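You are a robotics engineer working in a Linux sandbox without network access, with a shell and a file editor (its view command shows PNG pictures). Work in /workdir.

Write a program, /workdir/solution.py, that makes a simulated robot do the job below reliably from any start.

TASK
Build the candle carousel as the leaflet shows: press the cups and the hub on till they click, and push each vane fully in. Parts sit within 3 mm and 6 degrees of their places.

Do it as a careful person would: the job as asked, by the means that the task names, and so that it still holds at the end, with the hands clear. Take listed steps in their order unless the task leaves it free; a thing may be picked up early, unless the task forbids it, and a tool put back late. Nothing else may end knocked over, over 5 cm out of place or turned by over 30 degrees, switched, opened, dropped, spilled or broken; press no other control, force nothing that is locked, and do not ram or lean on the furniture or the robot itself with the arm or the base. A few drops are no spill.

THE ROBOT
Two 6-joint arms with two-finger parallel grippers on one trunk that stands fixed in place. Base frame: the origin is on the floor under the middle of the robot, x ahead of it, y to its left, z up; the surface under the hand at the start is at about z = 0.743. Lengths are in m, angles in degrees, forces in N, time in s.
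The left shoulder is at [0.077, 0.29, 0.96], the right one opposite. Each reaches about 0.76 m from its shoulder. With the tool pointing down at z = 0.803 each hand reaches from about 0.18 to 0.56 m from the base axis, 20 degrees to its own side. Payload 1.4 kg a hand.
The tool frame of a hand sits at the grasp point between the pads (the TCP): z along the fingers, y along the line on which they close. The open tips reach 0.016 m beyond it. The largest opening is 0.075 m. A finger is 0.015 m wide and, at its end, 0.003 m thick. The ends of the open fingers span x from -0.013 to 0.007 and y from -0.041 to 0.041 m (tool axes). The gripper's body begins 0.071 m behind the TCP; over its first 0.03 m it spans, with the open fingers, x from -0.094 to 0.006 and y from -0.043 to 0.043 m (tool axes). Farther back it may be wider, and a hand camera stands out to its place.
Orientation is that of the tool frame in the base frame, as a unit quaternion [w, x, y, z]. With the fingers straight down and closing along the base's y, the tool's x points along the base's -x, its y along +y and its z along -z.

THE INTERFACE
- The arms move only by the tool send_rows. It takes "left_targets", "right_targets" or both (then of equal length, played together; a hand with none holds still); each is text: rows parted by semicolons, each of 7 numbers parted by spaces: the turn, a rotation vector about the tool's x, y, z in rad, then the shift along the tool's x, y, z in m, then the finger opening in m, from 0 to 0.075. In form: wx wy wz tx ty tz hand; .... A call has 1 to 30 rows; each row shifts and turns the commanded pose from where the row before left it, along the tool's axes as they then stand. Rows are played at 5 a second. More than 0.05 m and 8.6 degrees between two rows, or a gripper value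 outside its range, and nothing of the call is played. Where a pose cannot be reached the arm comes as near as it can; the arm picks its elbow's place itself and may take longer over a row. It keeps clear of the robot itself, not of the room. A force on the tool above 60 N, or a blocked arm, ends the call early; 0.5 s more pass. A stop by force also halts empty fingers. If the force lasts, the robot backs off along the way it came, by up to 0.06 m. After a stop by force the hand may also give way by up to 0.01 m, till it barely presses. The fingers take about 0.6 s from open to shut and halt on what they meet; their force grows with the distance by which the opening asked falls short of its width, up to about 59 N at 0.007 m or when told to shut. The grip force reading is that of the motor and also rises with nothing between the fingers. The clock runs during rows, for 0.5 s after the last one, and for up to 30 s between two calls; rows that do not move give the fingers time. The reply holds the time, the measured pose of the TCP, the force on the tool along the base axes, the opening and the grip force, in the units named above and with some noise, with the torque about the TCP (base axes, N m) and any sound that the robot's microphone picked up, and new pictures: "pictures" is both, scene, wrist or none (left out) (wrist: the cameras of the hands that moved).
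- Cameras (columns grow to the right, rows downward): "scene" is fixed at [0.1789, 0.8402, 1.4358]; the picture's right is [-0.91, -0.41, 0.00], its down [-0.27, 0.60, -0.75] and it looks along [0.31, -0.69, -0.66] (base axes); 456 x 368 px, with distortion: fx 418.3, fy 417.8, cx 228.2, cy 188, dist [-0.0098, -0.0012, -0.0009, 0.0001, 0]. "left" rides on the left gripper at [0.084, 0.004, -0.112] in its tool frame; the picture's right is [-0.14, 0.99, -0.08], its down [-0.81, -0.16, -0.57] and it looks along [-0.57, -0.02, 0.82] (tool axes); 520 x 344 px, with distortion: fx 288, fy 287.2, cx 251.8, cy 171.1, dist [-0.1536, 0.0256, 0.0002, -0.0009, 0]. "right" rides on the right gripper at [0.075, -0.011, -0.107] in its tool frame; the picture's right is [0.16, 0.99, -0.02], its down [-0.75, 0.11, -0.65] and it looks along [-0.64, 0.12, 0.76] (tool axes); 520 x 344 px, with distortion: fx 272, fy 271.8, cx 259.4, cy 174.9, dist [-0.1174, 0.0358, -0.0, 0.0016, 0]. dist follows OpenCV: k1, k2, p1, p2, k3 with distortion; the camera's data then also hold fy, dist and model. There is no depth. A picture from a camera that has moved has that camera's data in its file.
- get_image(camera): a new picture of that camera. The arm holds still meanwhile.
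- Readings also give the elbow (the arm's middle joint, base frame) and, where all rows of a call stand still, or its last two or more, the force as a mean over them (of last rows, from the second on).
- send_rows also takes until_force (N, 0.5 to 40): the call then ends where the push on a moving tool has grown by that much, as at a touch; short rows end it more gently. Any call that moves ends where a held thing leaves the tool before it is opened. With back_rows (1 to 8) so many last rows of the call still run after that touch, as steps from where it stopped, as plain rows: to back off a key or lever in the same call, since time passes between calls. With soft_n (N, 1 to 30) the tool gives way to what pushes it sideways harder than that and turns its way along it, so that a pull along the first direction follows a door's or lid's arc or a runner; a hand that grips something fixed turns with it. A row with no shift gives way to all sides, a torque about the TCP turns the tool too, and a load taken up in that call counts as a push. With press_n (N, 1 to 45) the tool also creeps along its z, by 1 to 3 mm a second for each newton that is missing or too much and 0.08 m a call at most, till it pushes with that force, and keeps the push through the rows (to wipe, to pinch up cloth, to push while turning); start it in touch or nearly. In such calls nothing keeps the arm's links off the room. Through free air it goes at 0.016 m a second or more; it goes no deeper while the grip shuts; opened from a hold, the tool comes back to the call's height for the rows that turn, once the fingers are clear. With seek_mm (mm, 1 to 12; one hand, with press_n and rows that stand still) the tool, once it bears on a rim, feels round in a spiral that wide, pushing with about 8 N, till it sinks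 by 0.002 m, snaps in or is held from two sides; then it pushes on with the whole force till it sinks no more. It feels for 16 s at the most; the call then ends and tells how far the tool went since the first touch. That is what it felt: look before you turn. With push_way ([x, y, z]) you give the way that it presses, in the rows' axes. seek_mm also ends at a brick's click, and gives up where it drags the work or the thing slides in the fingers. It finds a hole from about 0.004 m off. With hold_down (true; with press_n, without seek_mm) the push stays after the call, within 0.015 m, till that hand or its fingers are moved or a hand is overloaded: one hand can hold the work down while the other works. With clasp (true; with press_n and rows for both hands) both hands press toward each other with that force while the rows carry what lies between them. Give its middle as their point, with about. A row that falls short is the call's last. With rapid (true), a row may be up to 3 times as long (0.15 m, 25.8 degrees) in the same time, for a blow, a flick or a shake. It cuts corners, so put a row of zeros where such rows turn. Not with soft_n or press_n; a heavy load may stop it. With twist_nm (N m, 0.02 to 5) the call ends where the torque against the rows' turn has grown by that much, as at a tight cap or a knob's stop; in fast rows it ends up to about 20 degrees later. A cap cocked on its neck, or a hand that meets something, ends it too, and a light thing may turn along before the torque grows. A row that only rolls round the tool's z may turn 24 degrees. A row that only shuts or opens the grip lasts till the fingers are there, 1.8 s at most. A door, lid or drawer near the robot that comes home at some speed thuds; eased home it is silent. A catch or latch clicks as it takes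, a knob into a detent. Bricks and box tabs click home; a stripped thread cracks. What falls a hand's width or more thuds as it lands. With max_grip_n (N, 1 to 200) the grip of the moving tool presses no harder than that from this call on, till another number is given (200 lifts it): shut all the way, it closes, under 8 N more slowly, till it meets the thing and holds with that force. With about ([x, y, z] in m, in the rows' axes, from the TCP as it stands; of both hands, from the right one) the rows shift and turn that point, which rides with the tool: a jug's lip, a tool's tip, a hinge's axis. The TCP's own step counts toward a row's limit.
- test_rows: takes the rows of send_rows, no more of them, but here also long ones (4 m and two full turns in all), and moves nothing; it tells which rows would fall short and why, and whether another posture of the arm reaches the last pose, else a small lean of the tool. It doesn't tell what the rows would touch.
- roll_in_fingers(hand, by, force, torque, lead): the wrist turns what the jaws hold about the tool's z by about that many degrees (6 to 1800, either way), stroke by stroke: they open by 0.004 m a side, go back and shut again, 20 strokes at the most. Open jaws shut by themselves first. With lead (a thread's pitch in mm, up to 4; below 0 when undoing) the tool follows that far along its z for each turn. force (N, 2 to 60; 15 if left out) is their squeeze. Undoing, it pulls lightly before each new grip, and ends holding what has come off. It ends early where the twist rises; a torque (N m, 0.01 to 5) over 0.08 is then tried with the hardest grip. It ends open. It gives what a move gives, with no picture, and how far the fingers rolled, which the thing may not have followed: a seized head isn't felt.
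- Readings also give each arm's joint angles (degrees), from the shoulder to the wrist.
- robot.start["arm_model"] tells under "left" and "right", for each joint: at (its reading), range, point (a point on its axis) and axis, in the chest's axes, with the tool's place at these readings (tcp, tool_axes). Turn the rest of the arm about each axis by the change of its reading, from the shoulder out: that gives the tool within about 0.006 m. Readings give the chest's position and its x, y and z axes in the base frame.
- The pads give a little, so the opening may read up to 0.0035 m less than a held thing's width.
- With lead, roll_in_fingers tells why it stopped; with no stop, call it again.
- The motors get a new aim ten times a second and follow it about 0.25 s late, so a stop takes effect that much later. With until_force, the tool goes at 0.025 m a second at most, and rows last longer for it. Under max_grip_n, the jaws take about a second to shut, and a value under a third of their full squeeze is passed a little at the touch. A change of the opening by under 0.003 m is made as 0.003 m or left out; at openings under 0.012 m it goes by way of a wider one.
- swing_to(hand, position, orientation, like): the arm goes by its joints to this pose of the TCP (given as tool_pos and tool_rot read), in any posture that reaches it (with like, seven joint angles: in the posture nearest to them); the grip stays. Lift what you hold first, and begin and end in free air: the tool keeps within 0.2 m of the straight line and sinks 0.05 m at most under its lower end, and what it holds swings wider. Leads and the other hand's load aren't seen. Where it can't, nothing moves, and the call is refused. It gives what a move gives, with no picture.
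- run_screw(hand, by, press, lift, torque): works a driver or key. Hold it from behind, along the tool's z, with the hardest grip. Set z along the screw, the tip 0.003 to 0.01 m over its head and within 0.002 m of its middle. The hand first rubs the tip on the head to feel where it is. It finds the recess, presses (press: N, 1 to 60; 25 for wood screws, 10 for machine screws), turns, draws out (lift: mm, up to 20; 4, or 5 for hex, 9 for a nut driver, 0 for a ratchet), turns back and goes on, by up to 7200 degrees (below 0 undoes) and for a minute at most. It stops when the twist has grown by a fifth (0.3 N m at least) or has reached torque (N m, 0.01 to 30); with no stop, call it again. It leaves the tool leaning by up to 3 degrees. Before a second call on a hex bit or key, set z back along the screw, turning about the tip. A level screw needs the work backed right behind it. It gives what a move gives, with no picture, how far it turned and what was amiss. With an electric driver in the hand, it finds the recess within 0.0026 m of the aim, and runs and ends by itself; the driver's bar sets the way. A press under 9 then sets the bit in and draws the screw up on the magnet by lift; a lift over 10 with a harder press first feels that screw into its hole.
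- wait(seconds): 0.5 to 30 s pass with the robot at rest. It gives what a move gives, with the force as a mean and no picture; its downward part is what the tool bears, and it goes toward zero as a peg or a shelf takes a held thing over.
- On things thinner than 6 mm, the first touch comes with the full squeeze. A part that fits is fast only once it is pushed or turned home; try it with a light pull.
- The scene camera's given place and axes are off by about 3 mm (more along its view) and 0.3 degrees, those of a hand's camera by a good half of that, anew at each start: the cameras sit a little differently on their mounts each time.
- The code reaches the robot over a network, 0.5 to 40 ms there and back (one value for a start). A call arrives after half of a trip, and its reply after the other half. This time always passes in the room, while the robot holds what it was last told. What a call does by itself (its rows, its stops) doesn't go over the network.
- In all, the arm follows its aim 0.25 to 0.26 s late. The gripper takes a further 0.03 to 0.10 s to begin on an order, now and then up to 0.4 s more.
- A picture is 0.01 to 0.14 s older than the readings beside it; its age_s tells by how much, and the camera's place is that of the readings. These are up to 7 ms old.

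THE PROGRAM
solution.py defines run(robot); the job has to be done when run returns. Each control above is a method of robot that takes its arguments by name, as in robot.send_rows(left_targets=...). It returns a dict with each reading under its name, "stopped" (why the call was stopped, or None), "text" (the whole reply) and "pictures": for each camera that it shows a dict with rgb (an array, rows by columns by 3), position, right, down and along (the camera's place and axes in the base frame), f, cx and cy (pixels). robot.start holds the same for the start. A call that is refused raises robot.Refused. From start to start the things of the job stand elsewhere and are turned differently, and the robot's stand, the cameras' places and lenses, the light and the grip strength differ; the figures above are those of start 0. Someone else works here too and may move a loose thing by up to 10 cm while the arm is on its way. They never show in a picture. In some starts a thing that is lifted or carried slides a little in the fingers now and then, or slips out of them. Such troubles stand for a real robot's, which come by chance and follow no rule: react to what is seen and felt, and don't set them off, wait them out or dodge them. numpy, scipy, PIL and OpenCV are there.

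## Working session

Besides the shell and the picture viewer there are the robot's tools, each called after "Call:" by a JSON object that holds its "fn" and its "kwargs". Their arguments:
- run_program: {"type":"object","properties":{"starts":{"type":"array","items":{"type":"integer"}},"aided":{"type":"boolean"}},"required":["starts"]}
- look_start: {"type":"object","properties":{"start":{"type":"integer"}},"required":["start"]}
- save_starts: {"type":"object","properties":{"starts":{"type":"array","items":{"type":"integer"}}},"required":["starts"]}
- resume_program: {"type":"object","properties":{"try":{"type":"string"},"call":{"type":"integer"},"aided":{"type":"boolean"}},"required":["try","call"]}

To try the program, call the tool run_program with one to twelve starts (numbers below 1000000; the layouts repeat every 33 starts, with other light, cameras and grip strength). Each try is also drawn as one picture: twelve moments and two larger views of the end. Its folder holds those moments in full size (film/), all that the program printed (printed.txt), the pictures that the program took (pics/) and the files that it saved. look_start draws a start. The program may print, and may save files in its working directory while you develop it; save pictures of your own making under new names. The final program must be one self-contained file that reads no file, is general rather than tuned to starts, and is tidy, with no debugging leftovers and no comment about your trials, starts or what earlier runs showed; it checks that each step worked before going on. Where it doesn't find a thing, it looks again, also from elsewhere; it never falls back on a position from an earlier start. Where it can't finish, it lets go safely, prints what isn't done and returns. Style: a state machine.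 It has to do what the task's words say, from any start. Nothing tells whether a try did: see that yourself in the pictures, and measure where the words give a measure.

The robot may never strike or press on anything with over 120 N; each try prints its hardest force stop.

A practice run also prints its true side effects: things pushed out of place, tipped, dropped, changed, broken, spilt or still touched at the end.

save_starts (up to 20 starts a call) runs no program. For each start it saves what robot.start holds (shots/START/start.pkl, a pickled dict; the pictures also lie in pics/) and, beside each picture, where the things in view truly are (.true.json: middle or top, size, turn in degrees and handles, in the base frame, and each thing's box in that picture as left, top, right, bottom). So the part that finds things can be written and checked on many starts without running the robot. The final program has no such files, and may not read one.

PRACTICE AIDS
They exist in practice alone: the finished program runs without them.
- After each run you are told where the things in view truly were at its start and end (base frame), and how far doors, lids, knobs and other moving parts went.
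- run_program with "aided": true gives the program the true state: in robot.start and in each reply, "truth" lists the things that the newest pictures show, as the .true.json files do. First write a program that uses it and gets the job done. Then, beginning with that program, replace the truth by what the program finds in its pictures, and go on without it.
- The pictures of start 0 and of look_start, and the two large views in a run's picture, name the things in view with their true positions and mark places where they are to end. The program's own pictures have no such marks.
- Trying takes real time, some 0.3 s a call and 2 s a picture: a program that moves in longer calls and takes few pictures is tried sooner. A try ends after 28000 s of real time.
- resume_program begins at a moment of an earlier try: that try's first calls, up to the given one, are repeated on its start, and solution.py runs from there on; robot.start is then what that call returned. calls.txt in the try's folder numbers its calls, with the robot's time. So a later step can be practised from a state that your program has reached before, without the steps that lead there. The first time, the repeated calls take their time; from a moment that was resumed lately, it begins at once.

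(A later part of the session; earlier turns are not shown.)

```bash
cd /workdir && wc -l src/*.py dev/hook.py && ls runs | tail -20
```

```text
   229 src/a_kin.py
   167 src/b_view.py
   314 src/c_parts.py
   213 src/d_arm.py
   124 src/e_plan.py
   194 src/f_find.py
   227 src/g_bench.py
   374 src/h_jobs.py
   465 src/i_task.py
    92 dev/hook.py
  2399 total
047_start1
047_start3
047_start4
048_start100
048_start101
048_start102
048_start103
048_start104
048_start105
048_start106
048_start99
049_start106
050_start106
051_start106
052_start101
052_start106
053_start107
053_start108
053_start109
053_start110
```

```bash
cd /workdir && cat src/a_kin.py src/b_view.py
```

```text
"""Build the candle carousel in the leaflet's order: cups, candles, spindle, firs, hub, vanes."""
import contextlib
import copy
import heapq
import itertools
from collections import namedtuple

import cv2
import numpy as np
from scipy import ndimage, signal, sparse
from scipy.sparse.csgraph import connected_components
from scipy.spatial import ConvexHull, cKDTree
from scipy.spatial.transform import Rotation

# ---------------------------------------------------------------------------
# Poses are 4 x 4 matrices; lengths are in metres, angles in radians.
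# ---------------------------------------------------------------------------

MM = 1e-3
DEG = np.pi / 180
EX, EY, EZ = np.eye(3)


def pose(place=(0, 0, 0), rotvec=(0, 0, 0)):
    place, rotvec = np.asarray(place, float), np.array(rotvec, float)
    T = np.zeros((place + rotvec).shape[:-1] + (4, 4))
    T[..., :3, :3], T[..., :3, 3], T[..., 3, 3] = Rotation.from_rotvec(rotvec).as_matrix(), place, 1
    return T


def turn(axis, angle):
    return pose(rotvec=np.multiply.outer(angle, axis))


def combinations(*values):
    return np.array(list(itertools.product(*values))).T


def inverse(T):
    return np.linalg.inv(T)


def carry(T, points):
    return np.asarray(points, float) @ T[:3, :3].T + T[:3, 3]


def rotvec_of(T):
    return Rotation.from_matrix(T[:3, :3]).as_rotvec()


def nudged(T, shift=(0, 0, 0), rotvec=(0, 0, 0)):
    """T shifted, and turned about its own origin, both in the axes of its parent frame."""
    out = pose(T[:3, 3] + shift, rotvec)
    out[:3, :3] = out[:3, :3] @ T[:3, :3]
    return out


def between(A, B, share):
    return nudged(A, share * (B[:3, 3] - A[:3, 3]), share * rotvec_of(B @ inverse(A)))


def length(v):
    return np.linalg.norm(v, axis=-1)


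def unit(v):
    return v / np.maximum(length(v), 1e-12)[..., None]


def heading(v):
    return np.arctan2(v[1], v[0])


def wrap(angle, period=2 * np.pi):
    return (angle + period / 2) % period - period / 2


def tilt_of(T):
    return np.arccos(np.clip(T[2, 2], -1, 1))


def ring(angles, radius=1.0, height=0.0):
    angles = np.asarray(angles, float)
    return np.stack([radius * np.cos(angles), radius * np.sin(angles), height + 0 * angles], -1)


def hand_pose(place, yaw, pitch, roll=0.0):
    """The tool at place, its fingers swung by pitch from straight down toward the heading yaw."""
    return pose(place) @ turn(EZ, yaw) @ turn(EY, np.pi - pitch) @ turn(EZ, roll)


# ---------------------------------------------------------------------------
# Kinematics. Both arms are alike; a posture is six angles, counted from the
# one with the upper arm upright and all the rest pointing ahead.
# ---------------------------------------------------------------------------

SIDES = {"left": 1.0, "right": -1.0}
JOINT_AXES = (2, 1, 1, 1, 2, 0)
LINKS = np.array([(0.02, 0, 0), (0, 0, 0.264), (0.245, 0, 0.06), (0.074, 0, 0), (0.0353, 0, 0), (0.131, 0, -0.044)])
JOINT_LOW = np.array([-100, -60, -88, -88, -88, -118]) * DEG
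JOINT_HIGH = np.array([100, 118, 80, 88, 88, 118]) * DEG
FLANGE = turn(EY, np.pi / 2)
LINK_MASSES = (0.0, 1.47, 0.98, 0.47, 0.4, 0.7)
MASS_CENTRES = np.array([(0, 0, 0), (0, 0, 0.132), (0.122, 0, 0.03), (0.052, 0, 0.05), (0.035, 0, 0), (0.04, 0, -0.004)])


def shoulder(side):
    return np.array([0.06, 0.3 * SIDES[side], 0.96])


def link_frames(side, angles):
    """The frames of the six links and of the tool, for one posture or a stack of them."""
    angles = np.asarray(angles, float)
    frames = np.zeros(angles.shape[:-1] + (7, 4, 4))
    T, offset = np.eye(4), shoulder(side)
    for j, axis in enumerate(JOINT_AXES):
        u, v = (axis + 1) % 3, (axis + 2) % 3
        step = np.zeros(angles.shape[:-1] + (4, 4))
        step[..., axis, axis] = step[..., 3, 3] = 1
        step[..., u, u] = step[..., v, v] = np.cos(angles[..., j])
        step[..., v, u] = np.sin(angles[..., j])
        step[..., u, v] = -step[..., v, u]
        step[..., :3, 3] = offset
        T = frames[..., j, :, :] = T @ step
        offset = LINKS[j]
    frames[..., 6, :, :] = T @ pose(offset) @ FLANGE
    return frames


def tool_at(side, angles):
    return link_frames(side, angles)[..., 6, :, :]


def joint_axes(frames):
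    return np.einsum("...jab,jb->...ja", frames[..., :6, :3, :3], np.eye(3)[list(JOINT_AXES)])


def joint_margin(angles):
    return np.minimum(angles - JOINT_LOW, JOINT_HIGH - angles).min(-1)


def posture_for(side, T):
    """The posture that puts the tool at T, and how far (an angle) it is from the arm's limits."""
    x, y, z = (T[..., :3, :] @ (-0.044, 0, -0.1663, 1) - shoulder(side)).T
    base = np.arctan2(y, x)
    M = (turn(EZ, -base) @ T @ FLANGE.T).T
    slope = np.arctan2(-M[0, 2], M[0, 0])
    out = np.hypot(x, y) - LINKS[0, 0] - LINKS[3, 0] * np.cos(slope)
    up = z + LINKS[3, 0] * np.sin(slope)
    upper, fore, span = length(LINKS[1]), length(LINKS[2]), np.hypot(out, up)
    bend = np.arccos(np.clip((span ** 2 - upper ** 2 - fore ** 2) / (2 * upper * fore), -1, 1))
    lift = np.arctan2(out, up) - np.arctan2(fore * np.sin(bend), upper + fore * np.cos(bend))
    elbow = bend - np.arctan2(LINKS[2, 0], LINKS[2, 2])
    angles = np.array([base, lift, elbow, slope - lift - elbow,
                       np.arcsin(np.clip(M[0, 1], -1, 1)), np.arctan2(-M[2, 1], M[1, 1])]).T
    return angles, np.minimum(joint_margin(angles), (upper + fore - span - 2 * MM) * 0.5 * DEG / MM)


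def gravity_torques(side, angles):
    frames = link_frames(side, angles)
    centres = np.einsum("jab,jb->ja", frames[:6, :3, :3], MASS_CENTRES) + frames[:6, :3, 3]
    levers = centres[None] - frames[:6, None, :3, 3]
    moments = np.einsum("jk,jka->ja", np.triu(np.tile(LINK_MASSES, (6, 1))), levers)
    return (np.cross(moments, -9.81 * EZ) * joint_axes(frames)).sum(1)


class Calibration:
    """How an arm's true pose differs from the one that its motors tell.

    The rows of values: joint offsets; sag for each N m of gravity; play that gravity takes up; play
    that the last motion takes up; shift and tilt of the arm's base; shift and tilt of its camera.
    """

    UNITS = np.array([[DEG] * 6] * 4 + [[MM] * 3 + [DEG] * 3] * 2)
    USUAL = UNITS * [(0, 0.45, 0.25, 0, 0, 0), (0, 0.035, 0.05, 0.3, 0.4, 0.4), (0, 0, 0, 0.25, 0.09, 0.05),
                     (0.125, 0.02, 0.01, 0.01, 0.035, 0.025), (1.3, 0, -3.1, 0, -1.1, 0), (0, 0, 0, 0, 0, 0)]
    SPREAD = UNITS * [(0.4, 0.6, 0.7, 4, 3, 4), (0.001, 0.02, 0.025, 0.1, 0.2, 0.1), (0.001, 0.001, 0.001, 0.1, 0.06, 0.08),
                      (0.04, 0.02, 0.015, 0.02, 0.025, 0.025), (1.5, 1.5, 2, 0.12, 0.25, 0.35), (2, 2, 2, 0.2, 0.2, 0.2)]
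    HOME = np.array([0, 3, 14, 73, 0, 0]) * DEG

    def __init__(self, side):
        self.side = side
        self.adopt(self.USUAL)

    def adopt(self, values):
        """The readings are about right with the arm at home, whatever the joints' offsets are."""
        self.values = values
        drift = tool_at(self.side, [self.HOME, self.HOME + values[0]])[:, :3, 3]
        centre = shoulder(self.side)
        self.base = pose(centre + drift[0] - drift[1] + values[4, :3], values[4, 3:]) @ pose(-centre)

    def _causes(self, angles, play):
        torques = gravity_torques(self.side, angles)
        return np.array([np.ones(6), torques, np.tanh(torques / 0.05), -play * np.ones(6)])

    def correction(self, angles, play):
        """The motion that takes the hand from where it is read to where it truly is."""
        bent = angles + (self._causes(angles, play) * self.values[:4]).sum(0)
        read, true = tool_at(self.side, [angles, bent])
        return self.base @ true @ inverse(read)

    def mount(self):
        return pose(self.values[5, :3], self.values[5, 3:])

    def posture(self, T):
        """The true posture for a true pose of the tool, and how far it is from the arm's limits."""
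        true, margin = posture_for(self.side, inverse(self.base) @ T)
        return true, np.minimum(margin, joint_margin(true - self.values[0]))

    def frames(self, postures):
        return self.base @ link_frames(self.side, postures)

    def motor_angles(self, posture, play):
        return posture - (self._causes(posture - self.values[0], play) * self.values[:4]).sum(0)

    def camera_jacobian(self, angles, play, camera):
        """The camera's shift and turn (6 rows) for a change of each of the values (36 columns)."""
        def twists(posture, point):
            frames = link_frames(self.side, posture + self.values[0])
            axes = joint_axes(frames)
            point = frames[6, :3, 3] if point is None else point
            return np.r_[np.cross(axes, point - frames[:6, :3, 3]).T, axes.T]

        joints = twists(angles, carry(inverse(self.base), camera[:3, 3]))
        blocks = [joints * cause for cause in self._causes(angles, play)]
        blocks[0][:3] -= twists(self.HOME, None)[:3]
        base = np.eye(6)
        base[:3, 3:] = np.cross(np.eye(3), camera[:3, 3] - shoulder(self.side)).T
        return np.hstack(blocks + [base, np.kron(np.eye(2), camera[:3, :3])])


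# ---------------------------------------------------------------------------
# Pictures, and the calibration of the arms from them.
# ---------------------------------------------------------------------------

FINGER_TIP = np.array([(7, 0, 16), (7, 2.5, 16), (-2, 0, 16), (-2, 2.5, 16), (6, 0.5, -8), (6, 6.5, -8), (-21, 0.5, -8), (-21, 6.5, -8)]) * MM
FINGER_ROOT = np.array([(6, 0.5, -8), (6, 6.5, -8), (-21, 0.5, -8), (-50, 2, -45), (-94, 3, -66), (3, 2, -70),
                        (3, 26.5, -70), (3, 24.5, -56), (-94, 26, -70)]) * MM
PALM = np.array(list(itertools.product((-94, 6), (-44, 44), (-67, -140)))) * MM


class View:
    """A picture from a hand's camera, with the true poses of camera and tool."""

    def __init__(self, picture, arm):
        self.rgb = np.ascontiguousarray(picture["rgb"], np.uint8)
        self.focal = np.array([picture["f"], picture.get("fy", picture["f"])], float)
        self.centre = np.array([picture["cx"], picture["cy"]], float)
        self.dist = np.array(picture.get("dist", np.zeros(5)), float)
        axes = Rotation.from_matrix(np.transpose([picture["right"], picture["down"], picture["along"]]))
        self.read_camera = pose(picture["position"], axes.as_rotvec())
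        self.read_tool, self.angles, self.play = arm.read_tool, arm.angles, arm.play
        self.width, self.calibration = arm.width, arm.calibration
        self.colour = np.sqrt(cv2.GaussianBlur(self.rgb.astype(np.float32) ** 2, (0, 0), 0.7))
        self.locate()
        self.free = self._beside_hand()

    def locate(self):
        correction = self.calibration.correction(self.angles, self.play)
        self.tool = correction @ self.read_tool
        self.camera = correction @ self.read_camera @ self.calibration.mount()

    @property
    def eye(self):
        return self.camera[:3, 3]

    def _beside_hand(self):
        """For each pixel, how many pixels away the hand itself or the picture's border is."""
        mask = np.zeros(self.rgb.shape[:2], np.uint8)
        mask[1:-1, 1:-1] = 1
        solids = [(piece + EY * self.width / 2) * (1, way, 1) for piece in (FINGER_TIP, FINGER_ROOT) for way in (1, -1)]
        for corners in solids + [PALM]:
            points = (corners[:, None] + corners[None]).reshape(-1, 3) / 2
            cv2.fillConvexPoly(mask, cv2.convexHull(np.round(self.project(carry(self.tool, points))).astype(np.int32)), 0)
        return cv2.distanceTransform(mask, cv2.DIST_L2, 3)

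    def project(self, points):
        local = (np.asarray(points) - self.eye) @ self.camera[:3, :3]
        flat = local[..., :2] / np.maximum(local[..., 2:], MM)
        r2 = np.minimum((flat * flat).sum(-1, keepdims=True), 3.0)
        k1, k2, p1, p2, _ = self.dist
        near = np.clip(flat, -2, 2)
        skew = 2 * near[..., :1] * near[..., 1:] * (p1, p2) + (r2 + 2 * near * near) * (p2, p1)
        return (flat * (1 + k1 * r2 + k2 * r2 * r2) + skew) * self.focal + self.centre

    def flatten(self, pixels):
        """Pixels as points of an ideal picture, one unit ahead of the camera."""
        K = np.array([[self.focal[0], 0, self.centre[0]], [0, self.focal[1], self.centre[1]], [0, 0, 1]])
        pixels = np.array(pixels, float).reshape(-1, 1, 2)
        flat = cv2.undistortPointsIter(pixels, K, self.dist, None, None, (3, 30, 1e-6)).reshape(-1, 2)
        return np.c_[flat, np.ones(len(flat))]

    def rays(self, pixels):
        return unit(self.flatten(pixels) @ self.camera[:3, :3].T)

    def on_level(self, pixels, height):
        rays = self.rays(pixels)
        return self.eye + rays * (height - self.eye[2]) / rays[:, 2:]


def sample(image, pixels):
    """The image's values at any array of pixel places; zero outside it."""
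    flat = np.clip(pixels, -9, 9999).reshape(-1, 2).astype(np.float32)
    count = len(flat)
    grid = np.zeros((count // 256 + 1, 256, 2), np.float32)
    grid.reshape(-1, 2)[:count] = flat
    values = cv2.remap(image, grid, None, cv2.INTER_LINEAR)
    return values.reshape((-1,) + image.shape[2:])[:count].reshape(pixels.shape[:-1] + image.shape[2:])


def feature_tracks(views):
    """Sightings of marks that several views show: view, mark, ideal picture point and weight of each."""
    sift = cv2.SIFT_create(nfeatures=800, contrastThreshold=0.015, enable_precise_upscale=True)
    flats, codes, weights = [], [], []
    for view in views:
        keys, code = sift.detectAndCompute(cv2.cvtColor(view.rgb, cv2.COLOR_RGB2GRAY), (view.free > 10).astype(np.uint8))
        if len(keys) < 2:
            keys, code = [cv2.KeyPoint(0, 0, 1)] * 2, np.ones((2, 128), np.float32)
        flats.append(view.flatten([key.pt for key in keys]))
        codes.append(np.sqrt(code / code.sum(1, keepdims=True)))
        weights.append(np.array([view.focal[0] / (0.3 + 0.05 * key.size) for key in keys]))
    first = np.cumsum([0] + [len(flat) for flat in flats])
    links = [np.zeros((0, 2), int)]
    for i, j in itertools.combinations(range(len(views)), 2):
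        likeness = codes[i] @ codes[j].T
        best = likeness.argmax(1)
        gaps = np.sqrt(np.maximum(2 - 2 * np.partition(likeness, -2, 1)[:, -2:], 0))
        a = np.flatnonzero((likeness.argmax(0)[best] == np.arange(len(best))) & (gaps[:, 1] < 0.8 * gaps[:, 0]))
        along_i = unit(flats[i][a] @ views[i].camera[:3, :3].T)
        along_j = unit(flats[j][best[a]] @ views[j].camera[:3, :3].T)
        seen = unit(views[i].eye - views[j].eye + along_i[:, None] * np.geomspace(0.12, 3, 60)[:, None])
        a = a[(seen * along_j[:, None]).sum(2).max(1) > np.cos(11 * DEG)]
        if len(a) < 10:
            continue
        agree = cv2.findEssentialMat(flats[i][a, :2].copy(), flats[j][best[a], :2].copy(), np.eye(3), cv2.RANSAC, 0.99, 0.004)[1]
        if agree is not None and agree.sum() >= 9:
            a = a[agree.ravel() > 0]
            links.append(np.c_[first[i] + a, first[j] + best[a]])
    links = np.concatenate(links)
    mark = connected_components(sparse.coo_matrix((np.ones(len(links)), links.T), shape=(first[-1],) * 2), directed=False)[1]
    owner = np.repeat(np.arange(len(views)), np.diff(first))
    _, pair, repeats = np.unique(mark * len(views) + owner, return_inverse=True, return_counts=True)
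    keep = repeats[pair] == 1
    keep &= np.bincount(mark, keep)[mark] >= 3
    return owner[keep], np.unique(mark[keep], return_inverse=True)[1], np.concatenate(flats)[keep], np.concatenate(weights)[keep]


def calibrate(views, calibrations):
    """Bundle adjustment of both arms' calibrations. Gives the well-seen marks and the typical misfit."""
    owner, mark, flat, weight = feature_tracks(views)
    if len(mark) < 100:
        return np.zeros((0, 3)), np.inf
    gather = sparse.csr_matrix((np.ones(len(mark)), (mark, np.arange(len(mark)))))

    def per_mark(values):
        return (gather @ values.reshape(len(mark), -1)).reshape((-1,) + values.shape[1:])

    spread = np.tile(Calibration.SPREAD.ravel(), len(calibrations))
    trust = np.ones(len(mark))
    for step in range(24):
        cameras = np.array([view.camera for view in views])[owner]
        axes, eyes = cameras[:, :3, :3], cameras[:, :3, 3]
        if step in (0, 3, 6, 10):
            rays = unit(np.einsum("nij,nj->ni", axes, flat))
            across = (np.eye(3) * 1.0001 - rays[:, :, None] * rays[:, None]) * (0.03 + trust)[:, None, None]
            marks = np.linalg.solve(per_mark(across), per_mark(across @ (eyes + 0.5 * rays)[..., None]))[..., 0]
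        sight = marks[mark] - eyes
        local = np.einsum("nji,nj->ni", axes, sight)
        depth = np.maximum(local[:, 2:], 0.03)
        miss = (local[:, :2] / depth - flat[:, :2]) * weight[:, None]
        error = length(miss)
        tolerance = max(1.5, 1.5 * np.median(error), 30 * 0.7 ** step)
        trust = (local[:, 2] > 0.03) * ((error < 4 * tolerance) | (step < 12)) / (1 + (error / tolerance) ** 2)
        lens = np.concatenate([np.eye(2) / depth[..., None], -(local[:, :2] / depth ** 2)[..., None]], 2)
        by_mark = lens @ axes.transpose(0, 2, 1) * (weight * np.sqrt(trust))[:, None, None]
        twists = np.zeros((len(views), 6, len(spread)))
        for i, view in enumerate(views):
            k = 36 * calibrations.index(view.calibration)
            twists[i, :, k:k + 36] = view.calibration.camera_jacobian(view.angles, view.play, view.camera)
        by_value = np.concatenate([-by_mark, np.cross(by_mark, sight[:, None])], 2) @ (twists * spread)[owner]
        miss = (miss * np.sqrt(trust)[:, None])[..., None]
        back = by_mark.transpose(0, 2, 1)
        looseness = np.linalg.inv(per_mark(back @ by_mark) + 30 * np.eye(3))
        coupling, pull = per_mark(back @ by_value), per_mark(back @ miss)
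        solved = (looseness @ coupling).reshape(-1, len(spread))
        rows = by_value.reshape(-1, len(spread))
        unusual = np.concatenate([(c.values - c.USUAL).ravel() for c in calibrations]) / spread
        change = -np.linalg.solve(rows.T @ rows - coupling.reshape(solved.shape).T @ solved + 4 * np.eye(len(spread)),
                                  rows.T @ miss.ravel() - solved.T @ pull.ravel() + 4 * unusual)
        marks -= (looseness @ (pull + (coupling @ change)[..., None]))[..., 0]
        for calibration, values in zip(calibrations, (change * spread).reshape(-1, 6, 6)):
            calibration.adopt(calibration.values + values)
        for view in views:
            view.locate()
    sure = (per_mark((trust > 0.3) * 1.0) >= 3) & (np.trace(looseness, axis1=1, axis2=2) < (8 * MM) ** 2)
    return marks[sure], np.median(error)
```

```bash
cd /workdir && cat src/c_parts.py
```

```text
# ---------------------------------------------------------------------------
# The kit's parts, each made of convex pieces, and how they are fitted to pictures.
# ---------------------------------------------------------------------------

def redness(colour):
    return (colour[..., 0] - colour[..., 1]) / (colour[..., 0] + colour[..., 1] + 10)


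def greenness(colour):
    return -redness(colour)


def yellowness(colour):
    return (colour[..., 1] - colour[..., 2]) / (colour[..., 1] + colour[..., 2] + 10)


def lightness(colour):
    return 0.5 * np.log(colour.sum(-1) + 30)


def darkness(colour):
    return -lightness(colour)


class Piece:
    """A convex body or a flat face. Its cue is a measure of colour that is higher on it than beside it."""

    def __init__(self, corners, cue=None, weight=1.0, facing=None):
        self.corners, self.cue, self.weight, self.facing = np.array(corners, float) * MM, cue, weight, facing
        self.planes = np.unique(ConvexHull(self.corners).equations.round(6), axis=0) if facing is None else None

    def hides(self, points, eye):
        start = points @ self.planes[:, :3].T + self.planes[:, 3] + 0.3 * MM
        rate = (eye - points) @ self.planes[:, :3].T + 1e-12
        cross = -start / rate
        return np.where(rate < 0, cross, 0).max(1) < np.where(rate > 0, cross, 1).min(1)

    def skin(self, step=2.5 * MM):
        low, high = self.corners.min(0), self.corners.max(0)
        axes = [np.linspace(a, b, int((b - a) / step) + 2) for a, b in zip(low, high)]
        grid = np.stack(np.meshgrid(*axes), -1).reshape(-1, 3)
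        outside = grid @ self.planes[:, :3].T + self.planes[:, 3]
        gap, face = outside.max(1), outside.argmax(1)
        return (grid - gap[:, None] * self.planes[face, :3])[abs(gap) < step / 2]


def turned(*profile, at=(0, 0, 0)):
    """The corners of a round body, from its (radius, height) pairs in mm."""
    count = 4 * int(2.5 * np.sqrt(max(radius for radius, _ in profile)))
    return np.concatenate([ring(np.arange(count) * 2 * np.pi / count, radius, height) for radius, height in profile]) + at


def slab(outline, *heights):
    return [(x, y, z) for z in heights for x, y, *_ in outline]


STUDS = ring(np.arange(4) * 90 * DEG, 90, 18)
PEGS = ring(np.arange(3) * 120 * DEG, 43, 8)
SLOT_SLANT = 35 * DEG
SLOTS = [turn(EZ, a) @ pose((36, 0, 14), EX * SLOT_SLANT) for a in np.arange(6) * 60 * DEG]
HEXAGON = ring((np.arange(6) + 0.5) * 60 * DEG, 41.57)
BLADE = [(x, y * way) for x, y in [(22, 8), (86, 22), (96, 19), (100, 11)] for way in (1, -1)]
TAB = [(x, y * way) for x, y in [(0, 6.5), (2, 8), (22, 8)] for way in (1, -1)]

SHAPES = {
    "foot": [Piece(turned((112, 0), (112, 14), (108.3, 18)), darkness, 0.6), Piece(turned((10.8, 18), (10.8, 23.6)), yellowness),
             Piece(turned((2.7, 23.6), (2.7, 73), (1.7, 74)))]
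            + [Piece(turned((2.7, 0), (2.7, 6), (2.1, 7), at=stud), yellowness, 2.0) for stud in STUDS],
    "cup": [Piece(turned((11, 0), (11, 12)), yellowness, 0.7), Piece(turned((18, 12), (18, 13)), yellowness),
            Piece(turned((11.5, 13), (11.5, 28)), None, 0.7), Piece(turned((9.7, 28)), darkness, 0.7, EZ),
            Piece(turned((3.3, 0)), darkness, 3.0, -EZ)],
    "candle": [Piece(turned((8.2, 0), (9, 1), (9, 60), (4.3, 68.2)), redness)],
    "spindle": [Piece(turned((62, 0), (62, 8)), None, 0.5), Piece(turned((62, 8)), facing=EZ), Piece(turned((9, 8), (9, 188), (7.5, 190))),
                Piece(turned((3.9, 190), (3.9, 203), (2.8, 204.2)))]
               + [Piece(turned((2.5, 0), (2.5, 7), (1.8, 8), at=peg), yellowness, 2.0) for peg in PEGS],
    "fir": [Piece(turned((9, 0), (9, 12.1)), None, 0.5), Piece(turned((14.5, 12.1), (14.5, 21.2), (8.8, 30.5)), greenness),
            Piece(turned((12.1, 30.5), (5.8, 43.6)), greenness), Piece(turned((8.5, 43.6), (0.9, 61.7)), greenness)],
    "hub": [Piece(slab(HEXAGON, 0, 28), None, 0.5), Piece(slab(HEXAGON, 28), facing=EZ),
            Piece(turned((11, 28), (11, 44), (8.9, 49.3), (3, 52.4)), redness)]
           + [Piece(carry(slot, slab([(0, -7.8), (0, 7.8)], -2.3, 2.3)), darkness, 2.0, slot[:3, 0]) for slot in SLOTS],
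    "vane": [Piece(slab(outline, -2, 2), None, 0.5) for outline in (BLADE, TAB)]
            + [Piece(slab(outline, z), lightness, 1.0, EZ * np.sign(z)) for outline in (BLADE, TAB) for z in (-2, 2)],
}
SKINS = {kind: np.concatenate([p.skin() for p in pieces if p.planes is not None]) for kind, pieces in SHAPES.items()}

RESTING_TILTS = {"cup": (0, 60, 112, 180), "candle": (0, 90), "spindle": (0,), "fir": (0, 105), "hub": (0, 90), "vane": (0,)}


def resting_pose(kind, tilt, scale):
    """The pose of a part that lies tilted so, with its middle over the origin."""
    skin = carry(turn(EY, tilt), SKINS[kind]) * scale
    return pose([*-skin.mean(0)[:2], -skin[:, 2].min()], EY * tilt)


Fitting = namedtuple("Fitting", "count base places outward depth clicks")
FITTINGS = {
    "cup": Fitting(4, "foot", pose(STUDS), EZ, 7, True),
    "candle": Fitting(4, "cup", [pose(14 * EZ)], EZ, 14, False),
    "spindle": Fitting(1, "foot", [pose(24 * EZ)], EZ, 50, False),
    "fir": Fitting(3, "spindle", pose(PEGS), EZ, 8, False),
    "hub": Fitting(1, "spindle", [pose(190 * EZ)], EZ, 14, True),
    "vane": Fitting(6, "hub", SLOTS @ pose(-20.4 * EX), EX, 20.4, False),
}


class Seat:
    """The place for a part on another one, or (with no base) on the table."""

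    def __init__(self, kind, base, local):
        self.kind, self.base, self.local, self.part = kind, base, local, None

    @property
    def pose(self):
        return self.base.pose @ nudged(self.local, self.local[:3, 3] * (self.base.scale * MM - 1)) if self.base else self.local

    @property
    def outward(self):
        return self.pose[:3, :3] @ FITTINGS[self.kind].outward if self.base else EZ

    @property
    def depth(self):
        return FITTINGS[self.kind].depth * self.base.scale * MM if self.base else 0.0

    @property
    def mouth(self):
        return self.pose[:3, 3] + self.outward * self.depth

    def way_left(self, part):
        return (part.place - self.pose[:3, 3]) @ self.outward

    @property
    def axes(self):
        """Two directions across the mouth and the one out of it, as rows."""
        across = unit(np.cross(self.outward, self.pose[:3, 1]))
        return np.array([across, np.cross(self.outward, across), self.outward])

    @property
    def entrance(self):
        """Points that have to be seen to bring a part in."""
        return self.mouth + ring(range(6), 7 * MM, 4 * MM) @ self.axes


class Part:
    def __init__(self, kind, at, scale):
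        self.kind, self._pose, self.scale = kind, at, scale
        self.seat, self.missed, self.shifts = None, 0, 0
        self.seats = [Seat(name, self, local) for name, fitting in FITTINGS.items() if fitting.base == kind for local in fitting.places]

    @property
    def pose(self):
        return self._pose

    @pose.setter
    def pose(self, at):
        for rider in self.riders():
            rider.pose = at @ inverse(self._pose) @ rider.pose
        self._pose = at

    def riders(self):
        return [seat.part for seat in self.seats if seat.part]

    def family(self):
        return [self] + [member for rider in self.riders() for member in rider.family()]

    @property
    def place(self):
        return self.pose[:3, 3]

    @property
    def fallen(self):
        return bool(tilt_of(self.pose) > 20 * DEG)

    def point(self, local):
        """Where a point of the part's drawing (in metres) is."""
        return carry(self.pose, np.asarray(local) * self.scale)

    def middle(self):
        return self.point(SKINS[self.kind].mean(0))

    def skin(self):
        return self.point(SKINS[self.kind])

    def hides(self, points, eye):
        points, eye = (carry(inverse(self.pose), p) / self.scale for p in (points, eye))
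        hidden, along = np.zeros(len(points), bool), unit(eye - points)
        for piece in SHAPES[self.kind]:
            centre = piece.corners.mean(0)
            near = length(np.cross(centre - points, along)) < length(piece.corners - centre).max()
            if piece.planes is not None and near.any():
                hidden[near] |= piece.hides(points[near], eye)
        return hidden


def outline_of(part, view, others=(), spacing=3.0):
    """The visible points of the part's outlines: places, pixels, outward normals and piece numbers."""
    found = [(np.zeros((0, 3)), np.zeros((0, 3)), np.zeros(0, int))]
    for number, piece in enumerate(SHAPES[part.kind]):
        corners = part.point(piece.corners)
        local = (corners - view.eye) @ view.camera[:3, :3]
        away = piece.facing is not None and unit(view.eye - corners.mean(0)) @ part.pose[:3, :3] @ piece.facing < 0.15
        corners, local = corners[local[:, 2] > 0.02], local[local[:, 2] > 0.02]
        if away or not piece.weight or len(corners) < 3:
            continue
        flat = local[:, :2] / local[:, 2:] * view.focal
        loop = cv2.convexHull(flat.astype(np.float32), returnPoints=False).ravel()
        loop = np.r_[loop, loop[0]]
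        run = np.r_[0, np.cumsum(np.minimum(length(np.diff(flat[loop], axis=0)), 400))]
        count = int(np.clip(run[-1] / spacing, 10, 150))
        marks = np.interp((np.arange(count) + 0.5) / count * run[-1], run, np.arange(len(loop)))
        edge = np.minimum(marks.astype(int), len(loop) - 2)
        along = corners[loop[edge + 1]] - corners[loop[edge]]
        found.append((corners[loop[edge]] + (marks - edge)[:, None] * along, unit(along), np.full(count, number)))
    points, along, numbers = (np.concatenate(column) for column in zip(*found))
    pixels = view.project(points)
    seen = sample(view.free, pixels) > 4
    if part.kind == "vane":
        seen &= abs(carry(inverse(part.pose), points)[:, 0] / part.scale - BLADE[0][0] * MM) > 0.01 * MM
    for other in {part, *others}:
        seen[seen] = ~other.hides(points[seen], view.eye)
    normals = unit(view.project(points + along * 0.1 * MM) - pixels)[:, ::-1] * (1, -1)
    return points[seen], pixels[seen], normals[seen], numbers[seen]


def edge_profiles(part, view, pixels, normals, numbers, reach):
    """How much like the part's edge the picture is at each half pixel along each normal, from 0 to 1."""
    steps = np.arange(-2 * reach - 4, 2 * reach + 5) / 2
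    line = pixels[:, None] + normals[:, None] * steps[:, None]
    aside = (normals[:, ::-1] * (0.6, -0.6))[:, None]
    one, two = sample(view.colour, line + aside), sample(view.colour, line - aside)
    colour = (one + two) / 2
    gain = colour / (colour.mean(1, keepdims=True) + 1)
    light = colour * gain / 2
    slope = length(light[:, 5:-3] - light[:, 3:-5]) - 0.5 * length((one - two) * gain)[:, 4:-4]
    slope = np.maximum(slope, 0) * (sample(view.free, line[:, 4:-4]) > 3)
    for number, piece in enumerate(SHAPES[part.kind]):
        if piece.cue:
            cue = piece.cue(colour[numbers == number])
            slope[numbers == number] *= np.clip((cue[:, :-8] - cue[:, 8:]) / 0.08, 0.05, 1)
    return slope / (slope + 8)


def freedoms(shift, tilt=(0, 0, 0), growth=0.0, axes=np.eye(3)):
    """The ways in which a pose is in doubt (mm and degrees along the axes), as columns."""
    doubt = np.diag(np.r_[np.multiply(shift, MM), np.multiply(tilt, DEG), growth])
    doubt[:6] = np.kron(np.eye(2), axes) @ doubt[:6]
    return doubt[:, doubt.any(0)]


def best_shift(profiles, rates, weights, reach):
    """A search for the change of pose that brings most of an outline onto edges."""
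    random = np.random.default_rng(0)
    centres, rows = np.zeros((1, rates.shape[1])), np.arange(len(profiles))
    for spread, blur in ((1.3, 3.0), (0.5, 2.0), (0.2, 1.5), (0.08, 1.0)):
        soft = np.pad(ndimage.gaussian_filter1d(profiles, blur, axis=1) - profiles.mean(1, keepdims=True), ((0, 0), (1, 1)))
        tries = np.r_[centres, centres[random.integers(len(centres), size=400)] + spread * random.standard_normal((400, rates.shape[1]))]
        index = np.clip(np.round(2 * (tries @ rates.T + reach)).astype(int) + 1, 0, soft.shape[1] - 1)
        merit = soft[rows, index] @ weights / weights.sum() - 0.002 * (tries ** 2).sum(1)
        centres = tries[np.argsort(-merit)[:8]]
    return centres[0]


def fit(doubts, views, others=(), slack=0.7 * MM):
    """Move the parts, each within its freedoms, till their outlines lie on the pictures' edges.

    Each camera may be off by slack. For each part, gives the share of its outline that found an edge.
    """
    if not views:
        return [0.0] * len(doubts)
    parts, starts = list(doubts), np.cumsum([0] + [ways.shape[1] for ways in doubts.values()])
    state = np.zeros(starts[-1] + 6 * len(views))
    origins = [(part.pose, part.scale, part.middle()) for part in parts]
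    cameras, views = [view.camera for view in views], [copy.copy(view) for view in views]
    for stage in range(3):
        rates, lines, weights, owners = [], [], [], []
        for (i, part), (j, view) in itertools.product(enumerate(parts), enumerate(views)):
            points, pixels, normals, numbers = outline_of(part, view, [*parts, *others])
            pull = ((view.project(points[:, None] + np.eye(3) * 1e-5) - pixels[:, None]) * normals[:, None]).sum(2) / 1e-5
            rate = np.zeros((len(points), len(state)))
            twist = np.c_[pull, np.cross(points - part.middle(), pull), ((points - part.place) * pull).sum(1)]
            rate[:, starts[i]:starts[i + 1]] = twist @ doubts[part]
            rate[:, starts[-1] + 6 * j:starts[-1] + 6 * j + 6] = -slack * np.c_[pull, 3 * np.cross(points - view.eye, pull)]
            rates.append(rate)
            lines.append((part, view, pixels, normals, numbers))
            weights.append(np.array([piece.weight for piece in SHAPES[part.kind]])[numbers])
            owners.append(np.full(len(points), i))
        rates, weights, owners = (np.concatenate(column) for column in (rates, weights, owners))
        if len(rates) < 8:
            return [0.0] * len(parts)
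        reach = 4 if stage else int(np.clip(3 * np.percentile(length(rates), 90), 4, 45))
        profiles = np.concatenate([edge_profiles(*line, reach) for line in lines])
        steps, rows, change = np.arange(-2 * reach, 2 * reach + 1) / 2, np.arange(len(rates)), np.zeros(len(state))
        for i in range(len(parts) if stage == 0 else 0):
            mine = np.flatnonzero(owners == i)
            mine, columns = mine[::len(mine) // 700 + 1], slice(starts[i], starts[i + 1])
            if len(mine) >= 8:
                change[columns] = best_shift(profiles[mine], rates[mine, columns], weights[mine], reach)
        peaks = profiles * (profiles >= ndimage.maximum_filter1d(profiles, 3, axis=1))
        for width in ((2.5, 2.0, 1.5), (2.0, 1.5, 1.2), (1.2, 1.0))[stage]:
            now = rates @ change
            best = (peaks ** 2 * np.exp(-0.5 * ((steps - now[:, None]) / width) ** 2))[:, 1:-1].argmax(1) + 1
            before, here, after = (profiles[rows, best + k] for k in (-1, 0, 1))
            edge = steps[best] + np.clip(0.25 * (after - before) / np.maximum(2 * here - before - after, 1e-6), -0.25, 0.25)
            match = np.clip(2.5 * peaks[rows, best] - 0.3, 0, 1) / (1 + ((edge - now) / width) ** 4)
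            firm = rates.T * (2 * weights * match)
            change = np.linalg.solve(firm @ rates + np.eye(len(state)), firm @ edge - state)
        state += change
        for i, (part, (first, scale, middle)) in enumerate(zip(parts, origins)):
            twist = doubts[part] @ state[starts[i]:starts[i + 1]]
            part.pose, part.scale = pose(middle + twist[:3], twist[3:6]) @ pose(-middle) @ first, scale * (1 + twist[6])
        for view, camera, twist in zip(views, cameras, slack * state[starts[-1]:].reshape(-1, 6)):
            view.camera = nudged(camera, twist[:3], 3 * twist[3:])
    return [(weights * match)[owners == i].sum() / (weights[owners == i].sum() + 5) for i in range(len(parts))]
```

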